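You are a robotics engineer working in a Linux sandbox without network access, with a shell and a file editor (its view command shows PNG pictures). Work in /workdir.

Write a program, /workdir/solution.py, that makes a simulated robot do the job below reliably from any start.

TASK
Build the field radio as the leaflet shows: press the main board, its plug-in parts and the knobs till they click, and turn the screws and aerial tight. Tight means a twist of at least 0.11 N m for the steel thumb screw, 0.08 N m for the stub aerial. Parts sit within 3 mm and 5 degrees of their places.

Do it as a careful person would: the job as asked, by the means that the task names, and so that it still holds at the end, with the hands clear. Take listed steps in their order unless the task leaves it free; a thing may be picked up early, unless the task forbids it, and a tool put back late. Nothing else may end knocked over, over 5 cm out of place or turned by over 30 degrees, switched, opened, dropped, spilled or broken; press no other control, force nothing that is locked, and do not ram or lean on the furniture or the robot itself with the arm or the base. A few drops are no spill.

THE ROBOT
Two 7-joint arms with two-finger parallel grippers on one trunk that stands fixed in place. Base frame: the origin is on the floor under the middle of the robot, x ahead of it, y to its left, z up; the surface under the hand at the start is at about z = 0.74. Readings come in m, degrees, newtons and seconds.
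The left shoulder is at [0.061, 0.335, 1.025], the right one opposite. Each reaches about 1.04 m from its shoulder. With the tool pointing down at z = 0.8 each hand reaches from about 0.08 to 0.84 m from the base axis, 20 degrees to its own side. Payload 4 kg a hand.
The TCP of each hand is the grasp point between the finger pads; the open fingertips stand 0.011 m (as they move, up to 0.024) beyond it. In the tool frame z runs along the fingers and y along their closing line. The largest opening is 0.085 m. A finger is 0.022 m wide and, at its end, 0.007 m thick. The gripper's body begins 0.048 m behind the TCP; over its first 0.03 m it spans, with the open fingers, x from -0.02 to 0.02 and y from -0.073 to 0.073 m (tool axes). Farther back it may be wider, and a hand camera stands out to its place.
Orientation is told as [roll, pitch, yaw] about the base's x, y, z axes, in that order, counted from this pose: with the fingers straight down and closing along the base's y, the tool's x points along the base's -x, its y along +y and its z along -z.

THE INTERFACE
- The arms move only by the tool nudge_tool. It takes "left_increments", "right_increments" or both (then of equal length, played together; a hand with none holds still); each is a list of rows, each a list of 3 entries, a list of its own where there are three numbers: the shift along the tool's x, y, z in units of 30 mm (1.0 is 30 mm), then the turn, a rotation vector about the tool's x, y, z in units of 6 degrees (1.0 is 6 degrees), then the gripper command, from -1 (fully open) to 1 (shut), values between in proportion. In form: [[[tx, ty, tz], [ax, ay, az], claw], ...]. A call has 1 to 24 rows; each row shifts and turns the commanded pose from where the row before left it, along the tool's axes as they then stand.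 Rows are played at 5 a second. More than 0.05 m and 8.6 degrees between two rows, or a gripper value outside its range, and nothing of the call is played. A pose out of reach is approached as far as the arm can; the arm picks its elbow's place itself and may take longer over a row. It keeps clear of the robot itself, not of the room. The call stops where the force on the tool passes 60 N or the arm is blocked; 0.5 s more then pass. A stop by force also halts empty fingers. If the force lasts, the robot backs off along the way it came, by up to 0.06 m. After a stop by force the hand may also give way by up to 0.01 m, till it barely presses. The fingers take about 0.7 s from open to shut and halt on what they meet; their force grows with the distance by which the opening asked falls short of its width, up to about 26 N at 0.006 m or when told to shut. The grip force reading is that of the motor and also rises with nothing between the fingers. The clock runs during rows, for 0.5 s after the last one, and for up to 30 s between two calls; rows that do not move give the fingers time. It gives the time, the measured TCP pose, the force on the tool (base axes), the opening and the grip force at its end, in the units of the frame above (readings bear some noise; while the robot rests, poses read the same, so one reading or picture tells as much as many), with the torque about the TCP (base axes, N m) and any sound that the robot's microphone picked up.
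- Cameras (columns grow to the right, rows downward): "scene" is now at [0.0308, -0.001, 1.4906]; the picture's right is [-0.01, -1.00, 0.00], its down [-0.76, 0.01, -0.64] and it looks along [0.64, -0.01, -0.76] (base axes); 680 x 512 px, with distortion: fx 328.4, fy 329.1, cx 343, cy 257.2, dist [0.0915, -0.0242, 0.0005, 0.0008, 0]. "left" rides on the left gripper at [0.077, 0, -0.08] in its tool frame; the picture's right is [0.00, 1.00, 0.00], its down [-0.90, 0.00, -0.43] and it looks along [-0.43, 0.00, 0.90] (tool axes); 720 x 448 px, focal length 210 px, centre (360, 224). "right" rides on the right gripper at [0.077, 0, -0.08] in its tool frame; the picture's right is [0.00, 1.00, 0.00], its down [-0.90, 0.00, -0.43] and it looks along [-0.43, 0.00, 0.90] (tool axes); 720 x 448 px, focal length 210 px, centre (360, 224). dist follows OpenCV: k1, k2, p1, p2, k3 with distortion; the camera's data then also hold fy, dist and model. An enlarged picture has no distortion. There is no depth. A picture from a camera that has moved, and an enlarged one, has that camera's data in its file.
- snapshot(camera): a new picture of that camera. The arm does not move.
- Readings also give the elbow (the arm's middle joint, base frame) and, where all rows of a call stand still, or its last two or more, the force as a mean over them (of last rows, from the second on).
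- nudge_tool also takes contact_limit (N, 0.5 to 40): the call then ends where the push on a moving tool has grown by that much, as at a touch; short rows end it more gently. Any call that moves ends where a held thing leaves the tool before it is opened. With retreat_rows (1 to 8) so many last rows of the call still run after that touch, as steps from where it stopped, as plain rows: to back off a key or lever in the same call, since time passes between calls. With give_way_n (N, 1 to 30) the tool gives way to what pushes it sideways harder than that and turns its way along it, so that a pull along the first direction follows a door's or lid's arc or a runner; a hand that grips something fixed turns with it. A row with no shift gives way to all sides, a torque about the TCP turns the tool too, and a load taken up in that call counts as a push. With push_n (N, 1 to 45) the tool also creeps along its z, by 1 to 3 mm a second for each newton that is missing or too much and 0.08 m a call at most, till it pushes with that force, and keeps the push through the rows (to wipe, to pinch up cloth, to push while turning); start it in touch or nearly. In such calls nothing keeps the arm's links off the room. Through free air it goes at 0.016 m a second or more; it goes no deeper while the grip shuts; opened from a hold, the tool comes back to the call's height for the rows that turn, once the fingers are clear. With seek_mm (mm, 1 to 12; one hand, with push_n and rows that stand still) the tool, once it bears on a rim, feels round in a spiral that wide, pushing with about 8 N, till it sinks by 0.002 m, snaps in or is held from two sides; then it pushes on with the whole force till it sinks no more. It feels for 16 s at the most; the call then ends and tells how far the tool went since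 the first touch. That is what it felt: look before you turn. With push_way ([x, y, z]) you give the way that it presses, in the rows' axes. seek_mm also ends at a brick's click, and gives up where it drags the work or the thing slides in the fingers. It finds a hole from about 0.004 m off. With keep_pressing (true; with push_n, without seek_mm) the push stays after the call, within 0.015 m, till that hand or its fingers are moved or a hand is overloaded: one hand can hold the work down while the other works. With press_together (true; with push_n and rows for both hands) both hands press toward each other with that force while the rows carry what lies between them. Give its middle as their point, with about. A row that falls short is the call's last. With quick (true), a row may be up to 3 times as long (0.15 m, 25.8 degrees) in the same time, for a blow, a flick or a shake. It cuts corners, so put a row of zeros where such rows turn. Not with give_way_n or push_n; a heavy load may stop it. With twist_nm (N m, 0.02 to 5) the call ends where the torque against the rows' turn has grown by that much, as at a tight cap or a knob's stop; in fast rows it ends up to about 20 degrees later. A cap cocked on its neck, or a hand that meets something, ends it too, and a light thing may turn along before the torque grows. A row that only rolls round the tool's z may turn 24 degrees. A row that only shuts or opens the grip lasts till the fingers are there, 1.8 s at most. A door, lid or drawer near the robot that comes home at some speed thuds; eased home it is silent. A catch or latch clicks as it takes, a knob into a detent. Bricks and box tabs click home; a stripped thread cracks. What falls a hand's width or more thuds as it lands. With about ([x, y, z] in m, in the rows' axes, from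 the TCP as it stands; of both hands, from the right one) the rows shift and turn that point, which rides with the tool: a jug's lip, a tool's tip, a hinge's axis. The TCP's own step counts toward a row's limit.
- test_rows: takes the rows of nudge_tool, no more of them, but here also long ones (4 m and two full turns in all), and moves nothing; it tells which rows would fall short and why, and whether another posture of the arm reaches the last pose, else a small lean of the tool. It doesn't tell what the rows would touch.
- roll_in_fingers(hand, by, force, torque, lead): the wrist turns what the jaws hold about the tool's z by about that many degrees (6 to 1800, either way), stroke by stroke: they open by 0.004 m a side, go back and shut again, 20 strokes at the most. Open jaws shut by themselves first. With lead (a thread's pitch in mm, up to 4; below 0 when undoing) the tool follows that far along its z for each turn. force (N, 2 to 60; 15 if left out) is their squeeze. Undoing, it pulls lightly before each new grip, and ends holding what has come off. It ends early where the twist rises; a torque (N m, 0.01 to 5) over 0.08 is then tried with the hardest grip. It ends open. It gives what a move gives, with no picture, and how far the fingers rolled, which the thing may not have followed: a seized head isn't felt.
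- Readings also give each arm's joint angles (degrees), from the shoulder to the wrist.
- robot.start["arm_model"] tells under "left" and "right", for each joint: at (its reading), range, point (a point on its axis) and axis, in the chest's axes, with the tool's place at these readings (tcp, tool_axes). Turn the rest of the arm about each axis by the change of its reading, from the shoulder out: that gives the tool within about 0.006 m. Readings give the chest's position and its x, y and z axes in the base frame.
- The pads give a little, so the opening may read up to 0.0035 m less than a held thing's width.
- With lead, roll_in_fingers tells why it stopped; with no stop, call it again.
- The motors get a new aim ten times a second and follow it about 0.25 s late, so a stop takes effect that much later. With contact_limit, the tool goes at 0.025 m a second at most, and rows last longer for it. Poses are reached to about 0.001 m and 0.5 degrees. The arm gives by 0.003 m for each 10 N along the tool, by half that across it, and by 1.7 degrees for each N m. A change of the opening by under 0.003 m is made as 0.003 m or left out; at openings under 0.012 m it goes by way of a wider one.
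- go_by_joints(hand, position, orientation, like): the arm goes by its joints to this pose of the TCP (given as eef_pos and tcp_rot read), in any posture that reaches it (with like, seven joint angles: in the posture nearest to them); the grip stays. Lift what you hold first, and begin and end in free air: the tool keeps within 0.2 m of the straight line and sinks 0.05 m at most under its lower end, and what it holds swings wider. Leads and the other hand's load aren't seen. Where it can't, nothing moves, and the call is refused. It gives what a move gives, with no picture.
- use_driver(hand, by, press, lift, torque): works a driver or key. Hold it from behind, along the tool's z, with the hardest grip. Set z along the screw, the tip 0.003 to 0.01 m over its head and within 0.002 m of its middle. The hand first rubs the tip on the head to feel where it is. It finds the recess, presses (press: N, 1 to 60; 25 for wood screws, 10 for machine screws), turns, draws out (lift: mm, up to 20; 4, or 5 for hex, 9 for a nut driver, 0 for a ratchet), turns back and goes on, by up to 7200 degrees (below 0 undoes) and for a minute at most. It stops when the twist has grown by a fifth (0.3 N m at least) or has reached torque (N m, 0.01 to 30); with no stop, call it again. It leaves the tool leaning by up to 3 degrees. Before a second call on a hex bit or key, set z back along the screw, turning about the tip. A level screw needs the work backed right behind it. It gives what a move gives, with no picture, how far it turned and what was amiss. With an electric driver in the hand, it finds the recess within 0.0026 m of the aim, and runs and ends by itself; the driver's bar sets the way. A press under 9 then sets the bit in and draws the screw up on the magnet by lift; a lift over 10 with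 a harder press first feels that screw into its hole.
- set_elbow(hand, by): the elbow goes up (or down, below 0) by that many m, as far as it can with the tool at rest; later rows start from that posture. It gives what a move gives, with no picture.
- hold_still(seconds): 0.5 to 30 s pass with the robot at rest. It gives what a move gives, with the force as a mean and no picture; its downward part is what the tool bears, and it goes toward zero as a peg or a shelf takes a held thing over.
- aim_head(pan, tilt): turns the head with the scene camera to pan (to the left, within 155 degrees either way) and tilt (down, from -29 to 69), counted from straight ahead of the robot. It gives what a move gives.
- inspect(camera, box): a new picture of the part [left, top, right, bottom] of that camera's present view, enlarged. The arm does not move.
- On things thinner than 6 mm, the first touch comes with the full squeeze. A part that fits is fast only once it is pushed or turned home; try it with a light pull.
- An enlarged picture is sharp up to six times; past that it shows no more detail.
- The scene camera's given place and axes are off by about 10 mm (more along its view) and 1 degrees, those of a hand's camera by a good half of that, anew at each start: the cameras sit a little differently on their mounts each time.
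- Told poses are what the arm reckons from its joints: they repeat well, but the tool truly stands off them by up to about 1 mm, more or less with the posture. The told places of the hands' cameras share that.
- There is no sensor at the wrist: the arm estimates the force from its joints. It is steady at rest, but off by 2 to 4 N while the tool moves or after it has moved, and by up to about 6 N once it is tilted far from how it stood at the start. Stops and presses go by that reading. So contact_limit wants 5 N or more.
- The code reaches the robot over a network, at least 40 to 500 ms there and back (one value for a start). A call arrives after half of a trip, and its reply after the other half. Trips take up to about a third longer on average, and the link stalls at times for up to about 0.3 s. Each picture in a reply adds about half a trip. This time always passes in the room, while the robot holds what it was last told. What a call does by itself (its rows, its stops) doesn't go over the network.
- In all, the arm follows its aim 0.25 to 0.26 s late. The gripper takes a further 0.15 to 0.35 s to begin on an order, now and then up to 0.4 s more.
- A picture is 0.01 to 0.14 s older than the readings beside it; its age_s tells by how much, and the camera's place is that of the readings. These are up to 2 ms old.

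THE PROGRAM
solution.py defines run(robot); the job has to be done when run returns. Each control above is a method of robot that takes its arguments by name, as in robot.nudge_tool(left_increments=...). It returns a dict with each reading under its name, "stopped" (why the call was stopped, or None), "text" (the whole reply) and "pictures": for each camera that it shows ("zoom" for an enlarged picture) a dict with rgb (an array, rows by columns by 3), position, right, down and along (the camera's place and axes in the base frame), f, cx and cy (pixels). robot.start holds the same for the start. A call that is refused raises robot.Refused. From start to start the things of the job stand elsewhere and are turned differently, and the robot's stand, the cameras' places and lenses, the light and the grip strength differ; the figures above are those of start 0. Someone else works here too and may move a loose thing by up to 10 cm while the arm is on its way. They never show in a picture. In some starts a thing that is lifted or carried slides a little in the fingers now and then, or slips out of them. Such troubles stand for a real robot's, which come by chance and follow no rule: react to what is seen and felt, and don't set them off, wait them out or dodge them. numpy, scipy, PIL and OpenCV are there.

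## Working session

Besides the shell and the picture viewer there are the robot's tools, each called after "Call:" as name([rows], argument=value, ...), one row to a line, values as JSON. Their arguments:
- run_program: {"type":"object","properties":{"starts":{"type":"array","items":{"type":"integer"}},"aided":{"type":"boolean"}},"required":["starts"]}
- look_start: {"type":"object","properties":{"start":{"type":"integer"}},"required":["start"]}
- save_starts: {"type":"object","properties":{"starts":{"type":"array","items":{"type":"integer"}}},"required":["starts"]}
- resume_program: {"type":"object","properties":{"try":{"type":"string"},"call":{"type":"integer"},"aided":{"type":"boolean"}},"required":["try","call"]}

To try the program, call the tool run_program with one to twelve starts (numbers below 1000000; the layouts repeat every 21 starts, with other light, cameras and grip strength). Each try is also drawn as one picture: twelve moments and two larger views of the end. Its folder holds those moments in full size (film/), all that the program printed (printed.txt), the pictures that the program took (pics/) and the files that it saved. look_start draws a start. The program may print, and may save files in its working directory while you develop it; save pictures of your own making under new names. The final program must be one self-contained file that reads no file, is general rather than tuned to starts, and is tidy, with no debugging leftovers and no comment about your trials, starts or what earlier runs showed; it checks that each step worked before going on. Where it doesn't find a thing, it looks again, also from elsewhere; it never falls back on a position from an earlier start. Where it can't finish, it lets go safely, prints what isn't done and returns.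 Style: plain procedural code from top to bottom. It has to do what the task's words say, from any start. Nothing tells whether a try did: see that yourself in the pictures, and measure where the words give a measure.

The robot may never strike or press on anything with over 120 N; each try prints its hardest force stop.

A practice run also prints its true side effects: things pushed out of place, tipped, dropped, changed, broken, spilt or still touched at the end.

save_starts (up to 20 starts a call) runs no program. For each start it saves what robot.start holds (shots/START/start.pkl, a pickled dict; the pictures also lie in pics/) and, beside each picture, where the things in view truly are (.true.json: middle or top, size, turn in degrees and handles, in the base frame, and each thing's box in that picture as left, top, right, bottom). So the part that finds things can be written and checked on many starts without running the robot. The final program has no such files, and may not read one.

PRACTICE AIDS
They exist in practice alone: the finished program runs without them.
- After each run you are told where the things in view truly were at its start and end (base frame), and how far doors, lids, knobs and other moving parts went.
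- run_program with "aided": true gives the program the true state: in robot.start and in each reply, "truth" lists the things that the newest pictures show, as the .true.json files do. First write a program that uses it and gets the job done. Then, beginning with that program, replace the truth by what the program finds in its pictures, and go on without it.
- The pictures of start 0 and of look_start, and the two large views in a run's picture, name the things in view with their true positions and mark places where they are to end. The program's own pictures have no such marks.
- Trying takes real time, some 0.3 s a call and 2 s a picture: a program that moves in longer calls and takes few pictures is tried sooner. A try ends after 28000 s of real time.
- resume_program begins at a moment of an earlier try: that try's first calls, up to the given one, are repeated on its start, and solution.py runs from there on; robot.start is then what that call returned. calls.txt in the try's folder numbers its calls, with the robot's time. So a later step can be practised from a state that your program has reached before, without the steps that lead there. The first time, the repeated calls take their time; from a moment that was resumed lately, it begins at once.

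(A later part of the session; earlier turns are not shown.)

```bash
cd /workdir && wc -l src/*.py && cat src/a_geometry.py src/b_models.py
```

```text
  240 src/a_geometry.py
  136 src/b_models.py
  111 src/c_fit.py
  282 src/d_search.py
   92 src/d_world.py
  331 src/e_robot.py
  303 src/f_scene.py
  211 src/g_plan.py
  216 src/h_job.py
 1922 total
import functools
import itertools
import re

import cv2
import numpy as np
from scipy.optimize import least_squares
from scipy.spatial import ConvexHull
from scipy.spatial.transform import Rotation

cv2.setNumThreads(1)


# ---------------------------------------------------------------- poses (4 x 4, mm and degrees)

X, Y, Z = np.eye(3)
ROUND = 24


def unit(v):
    return np.asarray(v) / np.maximum(np.linalg.norm(v, axis=-1, keepdims=True), 1e-12)


def pose(position=(0, 0, 0), axes=np.eye(3)):
    """A pose, or a stack of them."""
    T = np.zeros(np.broadcast_shapes(np.shape(position)[:-1], np.shape(axes)[:-2]) + (4, 4))
    T[..., :3, :3] = axes
    T[..., :3, 3] = position
    T[..., 3, 3] = 1
    return T


def shift(x=0.0, y=0.0, z=0.0):
    return pose((x, y, z))


def turn(rotvec):
    return pose(axes=Rotation.from_rotvec(rotvec, degrees=True).as_matrix())


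def inverse(T):
    back = np.swapaxes(T[..., :3, :3], -1, -2)
    return pose(-(back @ T[..., :3, 3:])[..., 0], back)


def apply(T, points):
    points = np.asarray(points, float)
    return points @ np.swapaxes(T[..., :3, :3], -1, -2) + (T[..., None, :3, 3] if T.ndim > 2 and points.ndim > 1 else T[..., :3, 3])


def rotvec_of(T):
    return Rotation.from_matrix(T[..., :3, :3]).as_rotvec(degrees=True)


def angle_between(a, b):
    return np.degrees(np.arccos(np.clip(np.sum(unit(a) * unit(b), -1), -1, 1)))


def swing(a, b):
    """The shortest rotation that takes direction a to direction b."""
    axis = np.cross(a, b) + 1e-9 * np.cross(a, (0.8, 0.6, 0.1))
    return turn(unit(axis) * np.asarray(angle_between(a, b))[..., None])


def about(T, point):
    """T carried out about a point instead of the origin."""
    return pose(point) @ T @ pose(-np.asarray(point))


def step_of(six):
    return pose(six[:3]) @ turn(six[3:])


def gap(A, B):
    """Distance and angle between two poses."""
    return np.linalg.norm(A[..., :3, 3] - B[..., :3, 3], axis=-1), np.linalg.norm(rotvec_of(inverse(A) @ B), axis=-1)


def spin(degrees):
    return turn(np.multiply.outer(degrees, Z))


def wrapped(degrees):
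    return (degrees + 180) % 360 - 180


# ---------------------------------------------------------------- solids and models

def prism(outline, z0, z1):
    return np.array([(x, y, z) for z in (z0, z1) for x, y in outline])


def box(w, d, z0, z1, x=0.0, y=0.0):
    return prism([(x + i * w / 2, y + j * d / 2) for i in (-1, 1) for j in (-1, 1)], z0, z1)


def wedge(near, far, d, z0, z1, x=0.0):
    """A trapezoid prism, as the keyed plugs and sockets are."""
    return prism([(x + i * w / 2, y) for i in (-1, 1) for w, y in ((near, -d / 2), (far, d / 2))], z0, z1)


def lathe(profile, x=0.0, y=0.0, sides=32):
    """A turned shape from (diameter, height) pairs."""
    a = np.arange(sides) * 2 * np.pi / sides
    return np.vstack([np.c_[x + d / 2 * np.cos(a), y + d / 2 * np.sin(a), np.full(sides, z)] for d, z in profile])


def rod(d, z0, z1, x=0.0, y=0.0, sides=32):
    return lathe([(d, z0), (d, z1)], x, y, sides)


def rounded(w, d, z0, z1, r, x=0.0, y=0.0):
    corners = box(w - 2 * r, d - 2 * r, z0 + r, z1 - r, x, y)
    octant = unit(np.array([v for v in itertools.product(range(4), repeat=3) if sum(v) == 3], float))
    return np.vstack([c + r * octant * np.sign(c - corners.mean(0)) for c in corners])


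def solid(points, material, hollow=None, ribbed=False):
    """A convex solid, less an optional convex hollow."""
    return {'hull': ConvexHull(points), 'material': material, 'ribbed': ribbed,
            'hollow': None if hollow is None else ConvexHull(hollow)}


def carried(s, T):
    """A solid moved to a pose."""
    return solid(apply(T, s['hull'].points), s['material'], s['hollow'] and apply(T, s['hollow'].points), s['ribbed'])


def planes_of(hull):
    return hull.equations[np.unique(hull.equations.round(4) + 0.0, axis=0, return_index=True)[1]]


def edge_samples(hull, spacing):
    """Points along a hull's edges, each with its tangent and the normals of its two faces."""
    segments = []
    for i, (corners, neighbours) in enumerate(zip(hull.simplices, hull.neighbors)):
        for k, j in enumerate(neighbours):
            if j > i and hull.equations[i, :3] @ hull.equations[j, :3] < 0.9999:
                segments.append([*hull.points[np.delete(corners, k)], hull.equations[i, :3], hull.equations[j, :3]])
    a, b, n1, n2 = np.array(segments).transpose(1, 0, 2)
    length = np.linalg.norm(b - a, axis=1)
    ends = np.cumsum(length)
    s = np.arange(spacing / 2, ends[-1], spacing)
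    i = np.searchsorted(ends, s)
    return np.stack([b[i] + (a - b)[i] * ((ends[i] - s) / length[i])[:, None], unit(b - a)[i], n1[i], n2[i]], 1)


def face_samples(hull, spacing):
    """Points spread evenly over a hull's faces, each with its normal."""
    a, b, c = hull.points[hull.simplices].transpose(1, 0, 2)
    ends = np.cumsum(np.linalg.norm(np.cross(b - a, c - a), axis=1) / 2)
    s = np.arange(spacing ** 2 / 2, ends[-1], spacing ** 2)
    i = np.searchsorted(ends, s)
    u, v = (np.arange(len(s))[:, None] * [0.754878, 0.569840] % 1).T
    u, v = np.where(u + v > 1, [1 - u, 1 - v], [u, v])
    return np.stack([a[i] + (b - a)[i] * u[:, None] + (c - a)[i] * v[:, None], hull.equations[i, :3]], 1)


def model(solids, spacing=1.0, fold=1, usual=(0,), dots=()):
    """Solids with what the cameras and the planner need of them.

    fold is how often the shape repeats about z; usual lists the tilts at which it likes to lie; dots are small marks on its top.
    """
    edges, faces, materials, ribbed, edge_owner, shapes = [], [], [], [], [], []
    for k, s in enumerate(solids):
        outer = planes_of(s['hull'])
        inner = None if s['hollow'] is None else planes_of(s['hollow'])
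        shapes.append((outer, inner, s['hull'].points.mean(0), np.ptp(s['hull'].points, axis=0)))
        e, f = edge_samples(s['hull'], spacing), face_samples(s['hull'], 2 * spacing)
        if inner is not None:
            e = np.vstack([e, edge_samples(s['hollow'], spacing) * np.array([1, 1, -1, -1])[:, None]])
            walls = face_samples(s['hollow'], 2 * spacing) * np.array([1, -1])[:, None]
            walls = walls[depth_in(outer, walls[:, 0]) > 0.05]
            f = np.vstack([f[depth_in(inner, f[:, 0]) < -0.05], walls])
        for other in solids[k + 1:]:
            if other['hollow'] is None:
                f = f[depth_in(planes_of(other['hull']), f[:, 0] + 0.03 * f[:, 1]) < 0]
        edges.append(e)
        faces.append(f)
        edge_owner += [k] * len(e)
        materials += [s['material']] * len(f)
        ribbed.extend(s['ribbed'] & (np.abs(f[:, 1, 2]) < 0.1) & (depth_in(outer, f[:, 0]) < 0.1))
    corners = np.vstack([s['hull'].points for s in solids])
    edges = np.vstack(edges)
    return {'solids': solids, 'shapes': shapes, 'spacing': spacing, 'edges': edges, 'edge_owner': np.array(edge_owner),
            'smooth': np.sum(edges[:, 2] * edges[:, 3], 1) > 0.75, 'faces': np.vstack(faces),
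            'materials': np.array(materials), 'ribbed': np.array(ribbed), 'usual': np.array(usual),
            'dots': np.reshape(dots, (-1, 3)), 'corners': corners[ConvexHull(corners).vertices],
            'middle': (corners.min(0) + corners.max(0)) / 2, 'size': np.ptp(corners, axis=0), 'fold': fold, 'aspects': {}}


def depth_in(planes, points):
    return -(points @ planes[:, :3].T + planes[:, 3]).max(1)


def inside(m, points, grow):
    """Which points lie in a model's solids."""
    return np.any([(depth_in(outer, points) > -grow) & (inner is None or depth_in(inner, points) < grow)
                   for outer, inner, _, _ in m['shapes']], 0)


def crossing(planes, points, eye, grow):
    """From where to where the lines from the points to the eye run inside a convex shape."""
    a = points @ planes[:, :3].T + (planes[:, 3] - grow)
    b = planes[:, :3] @ eye + (planes[:, 3] - grow)
    t = a / (a - b + 1e-12)
    return np.where(a > b, t, 0).max(1).clip(0), np.where(a <= b, t, 1).min(1).clip(max=1)


def hidden_by(m, points, eye, grow=-0.08):
    """Which points the model hides from the eye; all in the model's frame."""
    hidden = np.zeros(len(points), bool)
    rays = unit(points - eye)
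    for outer, inner, middle, size in m['shapes']:
        off = np.linalg.norm(np.cross(middle - eye, rays), axis=1)
        i = np.flatnonzero(~hidden & (off < 0.75 * np.linalg.norm(size) + grow))
        if len(i):
            t0, t1 = crossing(outer, points[i], eye, grow)
            blocked = t0 < t1
            if inner is not None:
                h0, h1 = crossing(inner, points[i], eye, -grow)
                blocked &= (h0 > t0) | (h1 < t1)
            hidden[i] = blocked
    return hidden


def visible_edges(m, eye):
    point, _, n1, n2 = m['edges'].transpose(1, 0, 2)
    a, b = np.sum(n1 * (eye - point), 1) > 0, np.sum(n2 * (eye - point), 1) > 0
    seen = np.where(m['smooth'], a != b, a | b)
    seen[seen] = ~hidden_by(m, point[seen], eye)
    return seen


def visible_faces(m, eye):
    point, normal = m['faces'].transpose(1, 0, 2)
    facing = np.sum(normal * unit(eye - point), 1).clip(0)
    seen = np.flatnonzero(facing > 0)
    facing[seen[hidden_by(m, point[seen], eye)]] = 0
    return facing


# ---------------------------------------------------------------- the radio's parts (mm; x to the right, y to the back)

CORNERS = [(-100, 50), (100, 50), (-100, -50), (100, -50)]
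SHAFTS = [(-58, -38), (-8, -38), (42, -38)]
BOARD_HOLES = [(-74, -23), (-74, 23), (74, -23), (74, 23)]
BOARD_AT = (-12, 10)
BAY_AT = (87, 0)
STUD_AT = (83, 10)
BAR_HOLES = (-90, -30, 30, 90)


def case_solids():
    solids = [solid(box(220, 120, 0, 36), 'olive', box(214, 114, 3, 36)),
              solid(box(31.4, 53.4, 3, 11, *BAY_AT), 'black', box(27.4, 49.4, 3, 11, *BAY_AT))]
    solids += [solid(rod(14, 3, 36, x, y), 'olive', rod(6.4, 20, 36, x, y)) for x, y in CORNERS]
    for x, y in np.sign(CORNERS):
        solids += [solid(box(8, 30, 0, 13, 114.3 * x, 53.3 * y), 'wood'), solid(box(22, 8, 0, 13, 99 * x, 64.3 * y), 'wood')]
    for x, y in SHAFTS:
        solids += [solid(rod(15.2, 3, 21, x, y), 'metal'), solid(lathe([(6, 21), (6, 50), (4.4, 51)], x, y), 'metal')]
    for x, y in BOARD_HOLES:
        x, y = x + BOARD_AT[0], y + BOARD_AT[1]
        solids += [solid(rod(7.2, 3, 9, x, y), 'metal'), solid(lathe([(3.7, 9), (3.7, 14), (1.7, 15)], x, y), 'metal')]
    return solids


def board_solids():
    top = 1.6
    solids = [solid(box(160, 56, 0, top), 'green'),
              solid(box(34.4, 44.4, top, 5.5, -52, 0), 'metal', box(30.6, 40.6, top, 5.5, -52, 0)),
              solid(wedge(21, 13, 11.7, top, 9.6, -52), 'red', wedge(15.5, 10.5, 7.5, top, 9.6, -52)),
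              solid(wedge(23.5, 16.5, 12.7, top, 9.6, -18), 'blue', wedge(18.3, 13.7, 8.5, top, 9.6, -18)),
              solid(box(11.7, 17.7, top, 9.6, 5), 'grey', box(7.5, 13.5, top, 9.6, 5)),
              solid(box(11.7, 11.7, top, 9.6, 25), 'black', box(7.5, 7.5, top, 9.6, 25)),
              solid(wedge(31, 22, 11.7, top, 9.6, 56), 'purple', wedge(25.5, 19.5, 7.5, top, 9.6, 56))]
    return solids + [solid(rod(4.5, top - 0.05, top, x, y), 'hole') for x, y in BOARD_HOLES]


def lid_solids():
    top = 7
    solids = [solid(box(220, 120, 4, top), 'olive', box(34, 22, 4, top, 44, 10)),
              solid(rounded(85, 12.2, 25.5, 37, 2.5, -21, 10), 'black'),
              solid(rod(13, top, 10, *STUD_AT), 'brass'), solid(rod(6, 10, 17, *STUD_AT), 'metal')]
    solids += [solid(rod(9, top, 25, x, 10), 'olive') for x in (-56, 14)]
    solids += [solid(rod(7, top - 0.05, top, x, y), 'hole') for x, y in CORNERS]
    return solids + [solid(rod(9, top - 0.05, top, x, y), 'hole') for x, y in SHAFTS]


def holder(w, d):
    return model([solid(box(w + 10, d + 10, 0, 12), 'black', box(w + 2, d + 2, 0, 12))], fold=2)


MODELS = {
    'mat': model([solid(box(860, 340, -12, 0), 'mat')], 6),
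    'bar': model([solid(box(200, 20, 0, 12), 'black')] + [solid(rod(7, 11.95, 12, x), 'hole') for x in BAR_HOLES], 1.5, 2),
    'tuner holder': holder(15, 7),
    'processor holder': holder(18, 8),
    'display holder': holder(25, 7),
    'crystal holder': holder(7, 13),
    'buzzer holder': holder(7, 7),
    'case': model(case_solids(), 2.5),
    'board': model(board_solids(), 1.5),
    'lid': model(lid_solids(), 2.5),
    'tuner': model([solid(wedge(15, 10, 7, 0, 7), 'black'), solid(box(21, 30, 7, 8.6), 'red'),
                    solid(box(14.7, 18, 8.6, 15.6), 'metal')],
                   dots=[(1.2, 12.7, 8.6), (6.3, 12.7, 8.6), (-8.1, 12.6, 8.6), (8.1, 10.8, 8.6), (-8.1, 10.6, 8.6)]),
    'processor': model([solid(wedge(18, 13, 8, 0, 7), 'black'), solid(box(24, 40, 7, 8.6), 'blue'),
                        solid(box(16, 16, 8.6, 11, 0, 8), 'black'), solid(box(18, 9, 8.6, 16.6, 0, -12), 'black')]),
    'display': model([solid(wedge(25, 19, 7, 0, 7), 'black'), solid(box(38, 28, 7, 8.6), 'purple'),
                      solid(box(34, 22, 8.6, 17.6), 'black'), solid(box(29, 15, 17.6, 17.8), 'screen')],
                     dots=[(2, 11.8, 8.6), (16.4, -11.9, 8.6)]),
    'crystal': model([solid(box(7, 13, 0, 7), 'black'), solid(rounded(13, 21, 7, 16, 2), 'metal')], fold=2, usual=(70, 90)),
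    'buzzer': model([solid(box(7, 7, 0, 7), 'black'), solid(lathe([(15, 7), (15, 17.4), (14, 18)]), 'black'),
                     solid(rod(2.8, 18, 18.1), 'brass')], fold=4, usual=(0, 90, 180), dots=[(0, 0, 18.1)]),
    'battery': model([solid(rounded(26, 48, 0, 18, 2.5), 'orange'), solid(rounded(26.1, 16.3 + 5, -0.05, 18.05, 2.5).clip((-99, -8.15, -99), (99, 8.15, 99)), 'black')], fold=2, usual=(0, 90)),
    'shield': model([solid(box(30, 40, 0, 21), 'metal', box(28, 38, 0, 20))], fold=2,
                    dots=[(x, y, 21) for x in (-8, 0, 8) for y in (-12, -4, 4, 12)]),
    'screw': model([solid(lathe([(4, 0), (6, 1), (6, 9)]), 'steel'), solid(rod(11.6, 9, 15), 'steel'),
                    solid(rod(20, 15, 25), 'steel', ribbed=True)], fold=ROUND, usual=(0, 65, 90)),
    'knob': model([solid(lathe([(22.3, 0), (22.3, 15), (19, 17)]), 'black', rod(8, 0, 12), True), solid(rod(15.2, 17, 17.1), 'metal')], fold=ROUND, usual=(0, 90, 180)),
    'aerial': model([solid(rod(15, 0, 11.5), 'brass'), solid(lathe([(14, 11.5), (14, 45), (9, 92), (7, 95)]), 'black')], 1.5, ROUND),
}


# ---------------------------------------------------------------- the gripper (tool frame)

def fingertip(opening):
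    """How far the fingertips stand beyond the TCP."""
    return np.sqrt(57.5 ** 2 - (opening / 2 - 5.5) ** 2) - 33.1


def slab(half_width, outline, side=1):
    """A plate of the finger linkage, from its (y, z) outline."""
    return np.array([(x, side * y, z) for x in (-half_width, half_width) for y, z in outline])


def pad_solids(opening):
    tip = fingertip(opening)
    outline = [(side * x, tip - z) for side in (-1, 1) for x, z in ((11, 37.5), (11, 5), (10.3, 2.5), (8.5, 0.7), (6, 0))]
    return [solid(np.array([(x, side * (opening / 2 + y), z) for x, z in outline for y in layer]), material)
            for side in (-1, 1) for layer, material in (((0, 1.5), 'black'), ((1.5, 7), 'grey'))]


def finger_solids(opening):
    y, z = opening / 2, fingertip(opening)
    crank = np.radians(45.6 * (1 - opening / 85) - 7)
    cy, cz = 30.6 + 31.7 * np.cos(crank), -83.5 + 31.7 * np.sin(crank)
    back = [(y + 7, z - 5), (y + 11, z - 5), (y + 13.5, z - 10), (y + 14, z - 38), (y + 7, z - 38)]
    knuckle = [(y + 1, z - 46), (y + 3, z - 39), (y + 13, z - 38), (y + 15, z - 45), (20, -82), (6, -78)]
    link = [(y + 12, z - 34), (y + 28, z - 44), (y + 33, z - 51), (cy + 7, cz), (cy, cz - 7), (25, -90)]
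    return [solid(slab(half, outline, side), 'black') for side in (-1, 1)
            for half, outline in ((7.5, back), (19.5, knuckle), (16, link))]


def body_solids():
    return [solid(box(60, 50, -80, -62), 'black'), solid(rod(78, -150, -72, sides=16), 'black'),
            solid(rod(94, -355, -145, sides=16), 'white'), solid(box(34, 30, -114, -78, 84), 'black'),
            solid(box(50, 14, -125, -95, 55), 'black'), solid(box(30, 36, -132, -90, -47), 'black'),
            solid(box(50, 94, -205, -140, 62), 'white')]


@functools.cache
def gripper_points(opening):
    """Points on the fingers' ends (closely set) and on the rest of the hand, for collision checks."""
    def skin(solids, spacing):
        return np.vstack([s['hull'].points for s in solids] + [edge_samples(s['hull'], spacing)[:, 0] for s in solids]
                         + [face_samples(s['hull'], 1.5 * spacing)[:, 0] for s in solids])

    def thinned(points, cell):
        return points[np.unique(np.round(points / cell), axis=0, return_index=True)[1]]

    fingers = finger_solids(opening)
    near = thinned(skin(pad_solids(opening) + fingers[::3], 2.5), 1.5)
    far = thinned(skin(fingers[1::3] + fingers[2::3], 7), 6)
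    return near[near[:, 2] > fingertip(opening) - 30], np.vstack([far, thinned(skin(body_solids(), 14), 10)])
```

```bash
cd /workdir && cat src/c_fit.py src/d_search.py
```

```text
# ---------------------------------------------------------------- fitting models to pictures

def project(view, points):
    p = apply(inverse(view['pose']), points)
    return view['centre'] + view['f'] * p[..., :2] / np.maximum(p[..., 2:], 1)


def in_picture(view, uv, margin=0):
    h, w = view['image'].shape[:2]
    return (uv[..., 0] >= margin) & (uv[..., 0] < w - 1 - margin) & (uv[..., 1] >= margin) & (uv[..., 1] < h - 1 - margin)


def shown(view, uv):
    """Which of these pixels lie in the picture and are not masked."""
    result = in_picture(view, uv, 4)
    result[result] = view['mask'][tuple(uv[result].round().astype(int).T[::-1])] == 0
    return result


def match_edges(view, m, T, reach):
    """For the model's visible edge points, the likeliest edge in the picture within reach (mm) across them."""
    i = np.flatnonzero(visible_edges(m, apply(inverse(T), view['pose'][:3, 3])))
    points = apply(T, m['edges'][i, 0])
    uv = project(view, points)
    seen = shown(view, uv)
    for screen, place in view.get('screens', ()):
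        seen[seen] = ~hidden_by(screen, apply(inverse(place), points[seen]), apply(inverse(place), view['pose'][:3, 3]))
    i, points, uv = i[seen], points[seen], uv[seen]
    if not len(i):
        return None
    scale = view['f'] / np.linalg.norm(points - view['pose'][:3, 3], axis=1).mean()
    along = project(view, points + 0.1 * m['edges'][i, 1] @ T[:3, :3].T) - uv
    length = np.linalg.norm(along, axis=1) / (0.1 * scale)
    along = unit(along)
    normal = along[:, ::-1] * [1, -1]
    reach = max(reach * scale, 2.0)
    steps = np.arange(-int(reach) - 2, int(reach) + 3)
    grid = uv[:, None, None] + steps[:, None, None] * normal[:, None, None] + np.array([-1.5, 0, 1.5])[:, None] * along[:, None, None]
    grid = grid.reshape(len(i), -1, 2).astype(np.float32)
    strips = cv2.remap(view['image'], grid[..., 0], grid[..., 1], cv2.INTER_LINEAR, borderMode=cv2.BORDER_REPLICATE)
    strips = strips.reshape(len(i), len(steps), 3, 3)
    profile = strips.mean(2)
    across = np.linalg.norm(profile[:, 2:] - profile[:, :-2], axis=2) / 2
    sideways = np.linalg.norm(strips[:, 1:-1, 2] - strips[:, 1:-1, 0], axis=2) / 3
    contrast = (across - sideways).clip(0) / (profile[:, 1:-1].mean(2) + 30)
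    left, mid, right = across[:, :-2], across[:, 1:-1], across[:, 2:]
    strength = contrast[:, 1:-1] / (contrast[:, 1:-1] + 0.04) * ((mid >= left) & (mid > right))
    k = (strength * np.exp(-0.5 * (steps[2:-2] / (0.7 * reach)) ** 2)).argmax(1)
    rows = np.arange(len(i))
    left, mid, right = left[rows, k], mid[rows, k], right[rows, k]
    offset = steps[2:-2][k] + (0.5 * (left - right) / np.minimum(left - 2 * mid + right, -1e-6)).clip(-1, 1)
    return {'index': i, 'normal': normal, 'target': uv + normal * offset[:, None], 'scale': scale,
            'offset': offset / scale, 'length': length, 'weight': strength[rows, k] ** 2 * length}


def edge_errors(view, m, T, match):
    uv = project(view, apply(T, m['edges'][match['index'], 0]))
    return np.sum((uv - match['target']) * match['normal'], 1) / match['scale']


def refine(views, m, T, spread, reaches, axes=np.eye(3)):
    """The pose near T whose edges fit the pictures best; spread says how far it may go along and about the axes."""
    frame, prior, x = pose(apply(T, m['middle']), axes), 1 / np.square(spread), np.zeros(6)

    def moved(x):
        return frame @ step_of(x) @ inverse(frame) @ T

    def errors(x, matches):
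        return np.concatenate([edge_errors(view, m, moved(x), match) for view, match in matches])

    for reach in reaches:
        matches = [(view, match) for view in views if (match := match_edges(view, m, moved(x), reach))]
        if not matches:
            break
        e = errors(x, matches)
        J = np.stack([(errors(x + d, matches) - e) / 0.01 for d in 0.01 * np.eye(6)], 1)
        weight, dx = np.concatenate([match['weight'] for _, match in matches]), np.zeros(6)
        for width in (0.6, 0.4, 0.3, 0.25):
            w = weight / (1 + ((e + J @ dx) / (width * reach)) ** 2) ** 2 / reach ** 2
            dx = -np.linalg.solve(J.T @ (J * w[:, None]) + np.diag(prior), J.T @ (w * e) + prior * x)
        x = x + dx
    return moved(x)


def support(views, m, T, reach=0.5):
    """The share of the model's visible edges that the pictures bear out."""
    matches = [match for view in views if (match := match_edges(view, m, T, reach))]
    found = sum(np.sum(match['length'] * (match['weight'] > 0.1 * match['length'])
                       * (np.abs(match['offset']) < max(0.7 * reach, 1.2 / match['scale']))) for match in matches)
    return found / max(sum(match['length'].sum() for match in matches), 1)


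def best_fit(views, m, starts, spread, reaches=(1.2, 0.8, 0.5, 0.4)):
    """Of the fits from these poses, that which the pictures bear out best."""
    return max((refine(views, m, T, spread, reaches) for T in starts), key=lambda T: support(views, m, T, 0.4))


def settle(views, m, T, spread):
    """Shakes a fit loose from edges that it has caught by mistake."""
    jolts = np.r_[np.eye(6), -np.eye(6)] * np.minimum(spread, (1.2, 1.2, 2, 1, 1, 1))
    jolts = jolts[np.abs(jolts).max(1) > 0.35]
    for _ in range(2):
        frame = pose(apply(T, m['middle']))
        rivals = np.array([frame @ step_of(jolt) @ inverse(frame) @ T for jolt in jolts])
        fit = best_fit(views, m, [T, *rivals], spread, (0.8, 0.5, 0.4))
        T, moved = fit, gap(fit, T)[0]
        if moved < 0.3:
            break
    return T


# ---------------------------------------------------------------- colours

# Log red and log blue over green, counted from the mat's; the least share of that tint that glare leaves;
# its spread; and the range of log brightness against the surroundings.
NEUTRAL = np.array([0.12, -0.06], np.float32)
COLOURS = {'mat': (0, 0, 1, 0.025, -0.9, 0.4), 'wood': (0.28, -0.37, 0.6, 0.045, -0.8, 0.5),
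           'black': (0.12, -0.06, 1, 0.08, -3, -0.6), 'hole': (0.05, -0.1, 1, 0.15, -3, -0.5),
           'metal': (0.12, -0.06, 1, 0.05, -0.6, 1.5), 'steel': (0.12, -0.06, 1, 0.06, -1.3, 1.5), 'grey': (0.12, -0.06, 1, 0.06, -1, 0.5),
           'olive': (0.05, -0.33, 0.6, 0.04, -1.2, 0.3), 'screen': (0.03, -0.3, 0.3, 0.04, -0.3, 0.6),
           'green': (-0.42, -0.48, 0.3, 0.07, -0.8, 0.6), 'blue': (-0.35, 0.6, 0.3, 0.11, -1.5, 0.3),
           'purple': (0.52, 0.66, 0.3, 0.1, -1.6, 0.3), 'red': (1.3, -0.2, 0.2, 0.1, -1.4, 0.4),
           'orange': (0.76, -0.8, 0.5, 0.12, -1.2, 0.6), 'brass': (0.43, -0.85, 0.5, 0.1, -0.8, 0.7)}
MATERIALS = list(COLOURS)


def tints(rgb):
    level = np.log(rgb + np.float32(12))
    return level[..., ::2] - level[..., 1:2]


def mat_tint(rgb):
    """The tint that this camera gives the pale blue mat."""
    found, usual = tints(rgb[::2, ::2][rgb[::2, ::2].min(2) > 50]), np.array([-0.08, -0.01], np.float32)
    for width in (0.09, 0.06, 0.04, 0.03):
        near = np.linalg.norm(found - usual, axis=1) < width
        usual = np.median(found[near], axis=0) if near.any() else usual
    return usual


def surroundings(rgb, scale):
    """The brightness round each pixel."""
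    small = cv2.resize(rgb.mean(2).astype(np.uint8), None, fx=0.3 / scale, fy=0.3 / scale, interpolation=cv2.INTER_AREA)
    return cv2.resize(cv2.medianBlur(cv2.copyMakeBorder(small, *[13] * 4, cv2.BORDER_REFLECT), 27)[13:-13, 13:-13], rgb.shape[1::-1])


def colour_maps(rgb, around, cast, materials):
    """For each material, how much each pixel speaks for it rather than for the bare bench."""
    tint, brightness = tints(rgb) - cast - NEUTRAL, np.log((rgb.mean(2) + 12) / (around + 12))

    def likeness(name):
        red, blue, least, spread, darkest, brightest = COLOURS[name]
        pure = np.float32((red, blue)) - NEUTRAL
        share = np.clip(tint @ pure / (pure @ pure + 1e-9), least, 1.4)
        off = np.square(tint - share[..., None] * pure).sum(2) / spread ** 2
        return np.exp(-0.5 * (off + np.square((brightness - brightness.clip(darkest, brightest)) / 0.2)))

    bench = {name: 3 * likeness(name) for name in ('mat', 'wood')}
    maps = []
    for name in materials:
        other = sum(likely for ground, likely in bench.items() if ground != name)
        mirrored = 0.8 if name in ('metal', 'steel') else 0.2
        maps.append(np.log((likeness(name) + mirrored * other) / (other + 0.2) + 1e-6).clip(-1.5, 1.5))
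    return maps


# ---------------------------------------------------------------- searching pictures for models

def sphere(count):
    z = 1 - (2 * np.arange(count) + 1) / count
    a = np.arange(count) * np.pi * (3 - np.sqrt(5))
    return np.c_[np.sqrt(1 - z ** 2) * np.cos(a), np.sqrt(1 - z ** 2) * np.sin(a), z]


SIGHTS = sphere(300)
BINS = 8


def grid(*axes):
    return np.stack(np.meshgrid(*axes, indexing='ij'), -1).reshape(-1, len(axes)).astype(float)


def span(half, step):
    return step * np.arange(-round(half / step), round(half / step) + 1)


def spread_over(weights, count):
    return np.searchsorted(np.cumsum(weights), (np.arange(count) + 0.5) / count * np.sum(weights))


def aspect(m, sight):
    """What a model shows from one side: points, the way a line runs at each, the map that speaks for it, and its weight."""
    if sight not in m['aspects']:
        eye = m['middle'] + 270 * SIGHTS[sight]
        point, tangent = m['edges'][visible_edges(m, eye), :2].transpose(1, 0, 2)
        across = np.cross(tangent, SIGHTS[sight])
        inside = [hidden_by(m, p + 3 * (p - eye), eye) for p in (point + unit(across), point - unit(across))]
        outward = unit(across) * (1.0 * inside[1] - inside[0])[:, None]
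        lengths = m['spacing'] * np.linalg.norm(across, axis=1)
        outline = lengths * (inside[0] != inside[1])
        lengths = outline + (lengths - outline) * min(1, 0.8 * outline.sum() / (np.sum(lengths - outline) + 1))
        areas = visible_faces(m, eye) * (2 * m['spacing']) ** 2
        ribs = areas * m['ribbed']
        count = int(np.clip(1.6 * m['size'].max(), 44, 300))
        i, j, k, n = spread_over(lengths, count), spread_over(ribs, 12), spread_over(outline, count // 2), spread_over(areas, count)
        colour = np.unique(m['materials'], return_inverse=True)[1]
        parts = [(point[i], tangent[i], 0, lengths.sum() / len(i)),
                 (m['faces'][j, 0], Z, BINS, 3 * ribs.sum() / np.sqrt(areas.sum()) / len(j)),
                 (point[k] + 3 * outward[k], 0, 2 * BINS, 0.4 * outline.sum() / len(k)),
                 (m['dots'], 0, 2 * BINS + 1, 6.0 * ~hidden_by(m, m['dots'], eye) * (SIGHTS[sight, 2] > 0.3)),
                 (m['faces'][n, 0], 0, 2 * BINS + 2 + colour[n], 3 * np.sqrt(areas.sum()) / count)]
        columns = [(p, np.zeros_like(p) + way, np.zeros(len(p), int) + layer, np.zeros(len(p), np.float32) + np.float32(weight))
                   for p, way, layer, weight in parts]
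        m['aspects'][sight] = [np.concatenate(column) for column in zip(*columns)]
    return m['aspects'][sight]


def blank(view, solids, T, margin=0.0):
    """Marks the pixels that these solids cover as telling nothing."""
    for s in solids:
        outline = cv2.convexHull(project(view, apply(T, s['hull'].points)).clip(-9999, 9999).round().astype(np.int32))
        cv2.fillConvexPoly(view['mask'], outline, 1)
        cv2.polylines(view['mask'], [outline], True, 1, int(2 * margin) + 1)


def scale_at(view, point):
    """Pixels per mm."""
    return view['f'] / max(apply(inverse(view['pose']), point)[2], 30)


def edge_maps(image, width):
    """For each of some directions, how clear an edge runs within width pixels; then the same for a grain of many lines."""
    gx, gy = (cv2.Sobel(cv2.GaussianBlur(image, (0, 0), 0.6), -1, *d, scale=1 / 8) for d in ((1, 0), (0, 1)))
    xx, xy, yy = (np.einsum('ijk,ijk->ij', a, b) for a, b in ((gx, gx), (gx, gy), (gy, gy)))
    a = np.arange(BINS, dtype=np.float32)[:, None, None] * np.float32(np.pi / BINS)
    across = np.sqrt((yy * np.cos(a) ** 2 - xy * np.sin(2 * a) + xx * np.sin(a) ** 2).clip(0))
    contrast = np.square((across - np.roll(across, BINS // 2, 0)).clip(0) / (image.mean(2) + 30))
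    disc = cv2.getStructuringElement(cv2.MORPH_ELLIPSE, (width, width))
    maps = [cv2.dilate(c / (c + 0.05 ** 2), disc) for c in contrast]
    grain = [cv2.blur(c / (c + 0.02 ** 2), (7, 7)) for c in contrast]
    return [e - 0.2 - 0.5 * cv2.blur(e, (3 * width + 8,) * 2) for e in maps] + [(3 * g - 0.5).clip(max=1) for g in grain]


def dot_map(image, scale, width):
    """How clear a small round spot lies within width pixels."""
    level = np.log(cv2.GaussianBlur(image.mean(2), (0, 0), 0.55 * scale) + 30)
    xx, xy, yy = (cv2.Sobel(level, -1, *d, scale=scale ** 2 / 4) for d in ((2, 0), (1, 1), (0, 2)))
    weaker = np.square((np.abs(xx + yy) / 2 - np.hypot((xx - yy) / 2, xy)).clip(0))
    return cv2.dilate(weaker / (weaker + 0.05 ** 2), np.ones((width, width))) - 0.3


def corner_map(image):
    """Where edges of several directions meet, as they do on things but not in the wood's grain."""
    level = np.log(cv2.GaussianBlur(image, (0, 0), 0.6) + 30)
    gx, gy = (cv2.Sobel(level, -1, *d, scale=1 / 8) for d in ((1, 0), (0, 1)))
    xx, xy, yy = (cv2.GaussianBlur(np.sum(a * b, 2), (0, 0), 4) for a, b in ((gx, gx), (gx, gy), (gy, gy)))
    weaker = np.sqrt(((xx + yy) / 2 - np.hypot((xx - yy) / 2, xy)).clip(0))
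    return (weaker / 0.025 - 0.5).clip(-0.5, 1.5)


def window(view, corner, size, zoom):
    """Part of a picture, made smaller: its colours, the brightness round them, and which pixels tell something."""
    layers = np.dstack([view['rgb'], view['around']])
    (left, top), (w, h) = corner, np.round(size / zoom).astype(int)
    place = np.float32([[1, 0, -left], [0, 1, -top]])
    part = cv2.resize(cv2.warpAffine(layers, place, (w, h), flags=cv2.INTER_NEAREST, borderMode=cv2.BORDER_REPLICATE),
                      tuple(size), interpolation=cv2.INTER_AREA).astype(np.float32)
    mask = cv2.warpAffine(view['mask'], place, (w, h), flags=cv2.INTER_NEAREST, borderValue=1)
    return np.ascontiguousarray(part[..., :3]), part[..., 3], cv2.resize(mask, tuple(size)) == 0


def oddness(m, poses):
    """From 0 where a model lies in a way that is usual for it, to 1 far from any such way."""
    tilt = angle_between(poses[:, :3, 2], Z)
    return (np.abs(tilt[:, None] - m['usual']).min(1) / 45).clip(max=1)


def scores(views, m, poses, offsets=np.zeros((1, 3)), slack=0.5):
    """How well each of the poses, moved by each of the offsets, accounts for the pictures, within some slack (mm)."""
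    total = np.zeros((len(poses), len(offsets)), np.float32)
    middle = apply(poses, m['middle']).mean(0)
    for view in views:
        zoom = min(1.0, max(2.0 if m['ribbed'].any() else 1.0, 1 / slack) / scale_at(view, middle))
        sights, which = np.unique((unit(apply(inverse(poses), view['pose'][:3, 3]) - m['middle']) @ SIGHTS.T).argmax(1), return_inverse=True)
        points, ways, layers, weights = (np.array(a)[which] for a in zip(*(aspect(m, sight) for sight in sights)))
        uv = project(view, apply(poses, points))
        along = project(view, apply(poses, points + ways)) - uv
        layers = layers + np.round(np.arctan2(along[..., 1], along[..., 0]) / np.pi * BINS).astype(int) % BINS
        moves = np.round((project(view, middle + offsets) - project(view, middle)) * zoom).astype(int)
        margin = (np.abs(moves).max() + 8) / zoom
        uv = uv.clip(-margin, np.add(view['mask'].shape[::-1], margin))
        corner = np.floor(uv.min((0, 1)) - margin)
        w, h = size = np.ceil((uv.max((0, 1)) + margin - corner) * zoom).astype(int)
        rgb, around, telling = window(view, corner, size, zoom)
        scale = zoom * scale_at(view, middle)
        width = 2 * round(slack * scale) + 1
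        colours = colour_maps(rgb, around, view['cast'], np.unique(m['materials']))
        halo = -np.max(colours, 0).clip(0)
        maps = (np.array(edge_maps(rgb, width) + [halo, dot_map(rgb, scale, width)] + colours, np.float32) * telling).ravel()
        u, v = np.moveaxis(((uv - corner + 0.5) * zoom).astype(int), -1, 0)
        cells = (layers * h + v) * w + u
        steps, which = np.unique(moves @ (1, w), return_inverse=True)
        total += np.stack([np.einsum('ij,ij->i', maps.take(cells + step), weights) for step in steps], 1)[:, which]
    return total / len(views) * (1 - 0.15 * oddness(m, poses))[:, None]


def apart(m, A, poses):
    """How far a model's corners lie apart at two poses, on average, after allowing for its symmetry."""
    points = m['corners'][::1 + len(m['corners']) // 12]
    twins = apply(A @ spin(np.arange(m['fold']) * 360 / m['fold']), points)
    return np.linalg.norm(apply(poses, points)[..., None, :, :] - twins, axis=-1).mean(-1).min(-1)


def best_of(views, m, poses, offsets, slack, count, distinct):
    """The best few poses of a search, no two of them alike."""
    table = scores(views, m, poses, offsets, slack)
    i, j = np.unravel_index(np.argsort(-table, axis=None)[:60 * count], table.shape)
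    found, kept = pose(offsets[j]) @ poses[i], []
    while len(found) and len(kept) < count:
        kept.append(found[0])
        found = found[apart(m, found[0], found) > distinct]
    return np.array(kept)


def polish(views, m, poses, spread):
    """Fits the model from each of the poses; gives the best fit and its score."""
    fits = np.array([refine(views, m, T, spread, (1.6, 1, 0.6)) for T in poses])
    merit = np.mean([scores([view], m, fits, grid(span(1, 0.5), span(1, 0.5), [0])).max(1) for view in views], 0)
    return fits[merit.argmax()], merit.max()


def attitudes(m, upright=False):
    """Every way the model may lie, evenly spaced, with its middle over the origin and its lowest point on z = 0."""
    ups = grid(*[range(-2, 3)] * 3)
    ups = unit(ups[(np.abs(ups).max(1) == 2) & (np.degrees(np.arctan2(ups[:, 1], ups[:, 0])) % 360 < 360 / m['fold'])])
    if m['fold'] == ROUND:
        ups = apply(turn(np.outer(np.arange(0, 181, 15), Y)), Z)
    yaws = np.arange(0, 360, 15 if m['size'][0] < 100 else 3)
    poses = (spin(yaws)[:, None] @ swing(Z[None] if upright else ups, Z) @ pose(-m['middle'])).reshape(-1, 4, 4)
    return pose(-np.outer(apply(poses, m['corners'])[..., 2].min(1), Z)) @ poses


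def views_of(views, point, count=2):
    """The views that show the surroundings of a point best, each from a place of its own."""
    def worth(view):
        return shown(view, project(view, point + grid(span(16, 8), span(16, 8), [0]))).sum() * scale_at(view, point) ** 0.1

    chosen = []
    for view in sorted(views, key=worth, reverse=True):
        if worth(view) > 8 and all(gap(view['pose'], other['pose'])[0] > 5 for other in chosen):
            chosen.append(view)
    return chosen[:count]


def plan_view(views, material, height, lowest=-1.5, cell=2.0):
    """From above: how much each place at this height looks like a material; 0 where it wasn't seen."""
    corner, size = PLAN_CORNER, (PLAN_SIZE[0] // 2, PLAN_SIZE[1] // 2)
    total, seen = np.zeros((2, *size), np.float32)
    ground = np.array([(0, 0), (0, 100), (100, 0), (100, 100)], np.float32)
    for view in views:
        if 'colours' not in view:
            zoom = min(1.0, 0.8 / view['scale'])
            rgb, around, _ = window(view, (0, 0), np.round(np.multiply(view['mask'].shape[::-1], zoom)).astype(int), zoom)
            view['colours'] = dict(zip(MATERIALS, np.float16(colour_maps(rgb, around, view['cast'], MATERIALS))))
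            view['colours']['corners'] = corner_map(rgb)
        likely = cv2.resize(np.float32(view['colours'][material]).clip(lowest), view['mask'].shape[::-1])
        near = view['pose'][:3, 3] + view['pose'][:3, 2] * 100
        spots = ground + np.float32((near[:2] - corner) / cell - 50)
        uv = project(view, np.c_[corner + cell * spots, np.full(4, height)])
        to_plan = cv2.getPerspectiveTransform(np.float32(uv), spots[:, ::-1].copy())
        telling = np.float32(view['mask'] == 0)
        total += cv2.warpPerspective(likely * telling, to_plan, size[::-1])
        seen += cv2.warpPerspective(telling, to_plan, size[::-1])
    return total / np.maximum(seen, 1)


def peaks(plan, width, count, least=0.1):
    """The cells where a plan, evened out over some width, is highest."""
    even = cv2.GaussianBlur(plan.clip(0), (0, 0), width / 3)
    top = np.argwhere((even == cv2.dilate(even, np.ones((int(width) | 1,) * 2, np.uint8))) & (even > least))
    return top[np.argsort(-even[tuple(top.T)])[:count]]


def home_in(views, m, T, reach):
    """The pose of a large upright thing that stands within reach (mm) of T, and its score."""
    for step in (reach / 7, max(1.0, reach / 20), 1.0):
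        ray = unit(T[:3, 3] - views[0]['pose'][:3, 3])
        poses = (pose(np.outer(span(min(8 * step, 20), min(2 * step, 5)), ray))[:, None] @ T @ spin(span(1.8 * step, 0.6 * step))).reshape(-1, 4, 4)
        found = best_of(views, m, poses, grid(span(7 * step, step), span(7 * step, step), [0]), step, 4, 2)
        T = found[0]
    return polish(views, m, found, (3, 3, 5, 2, 2, 2))
```

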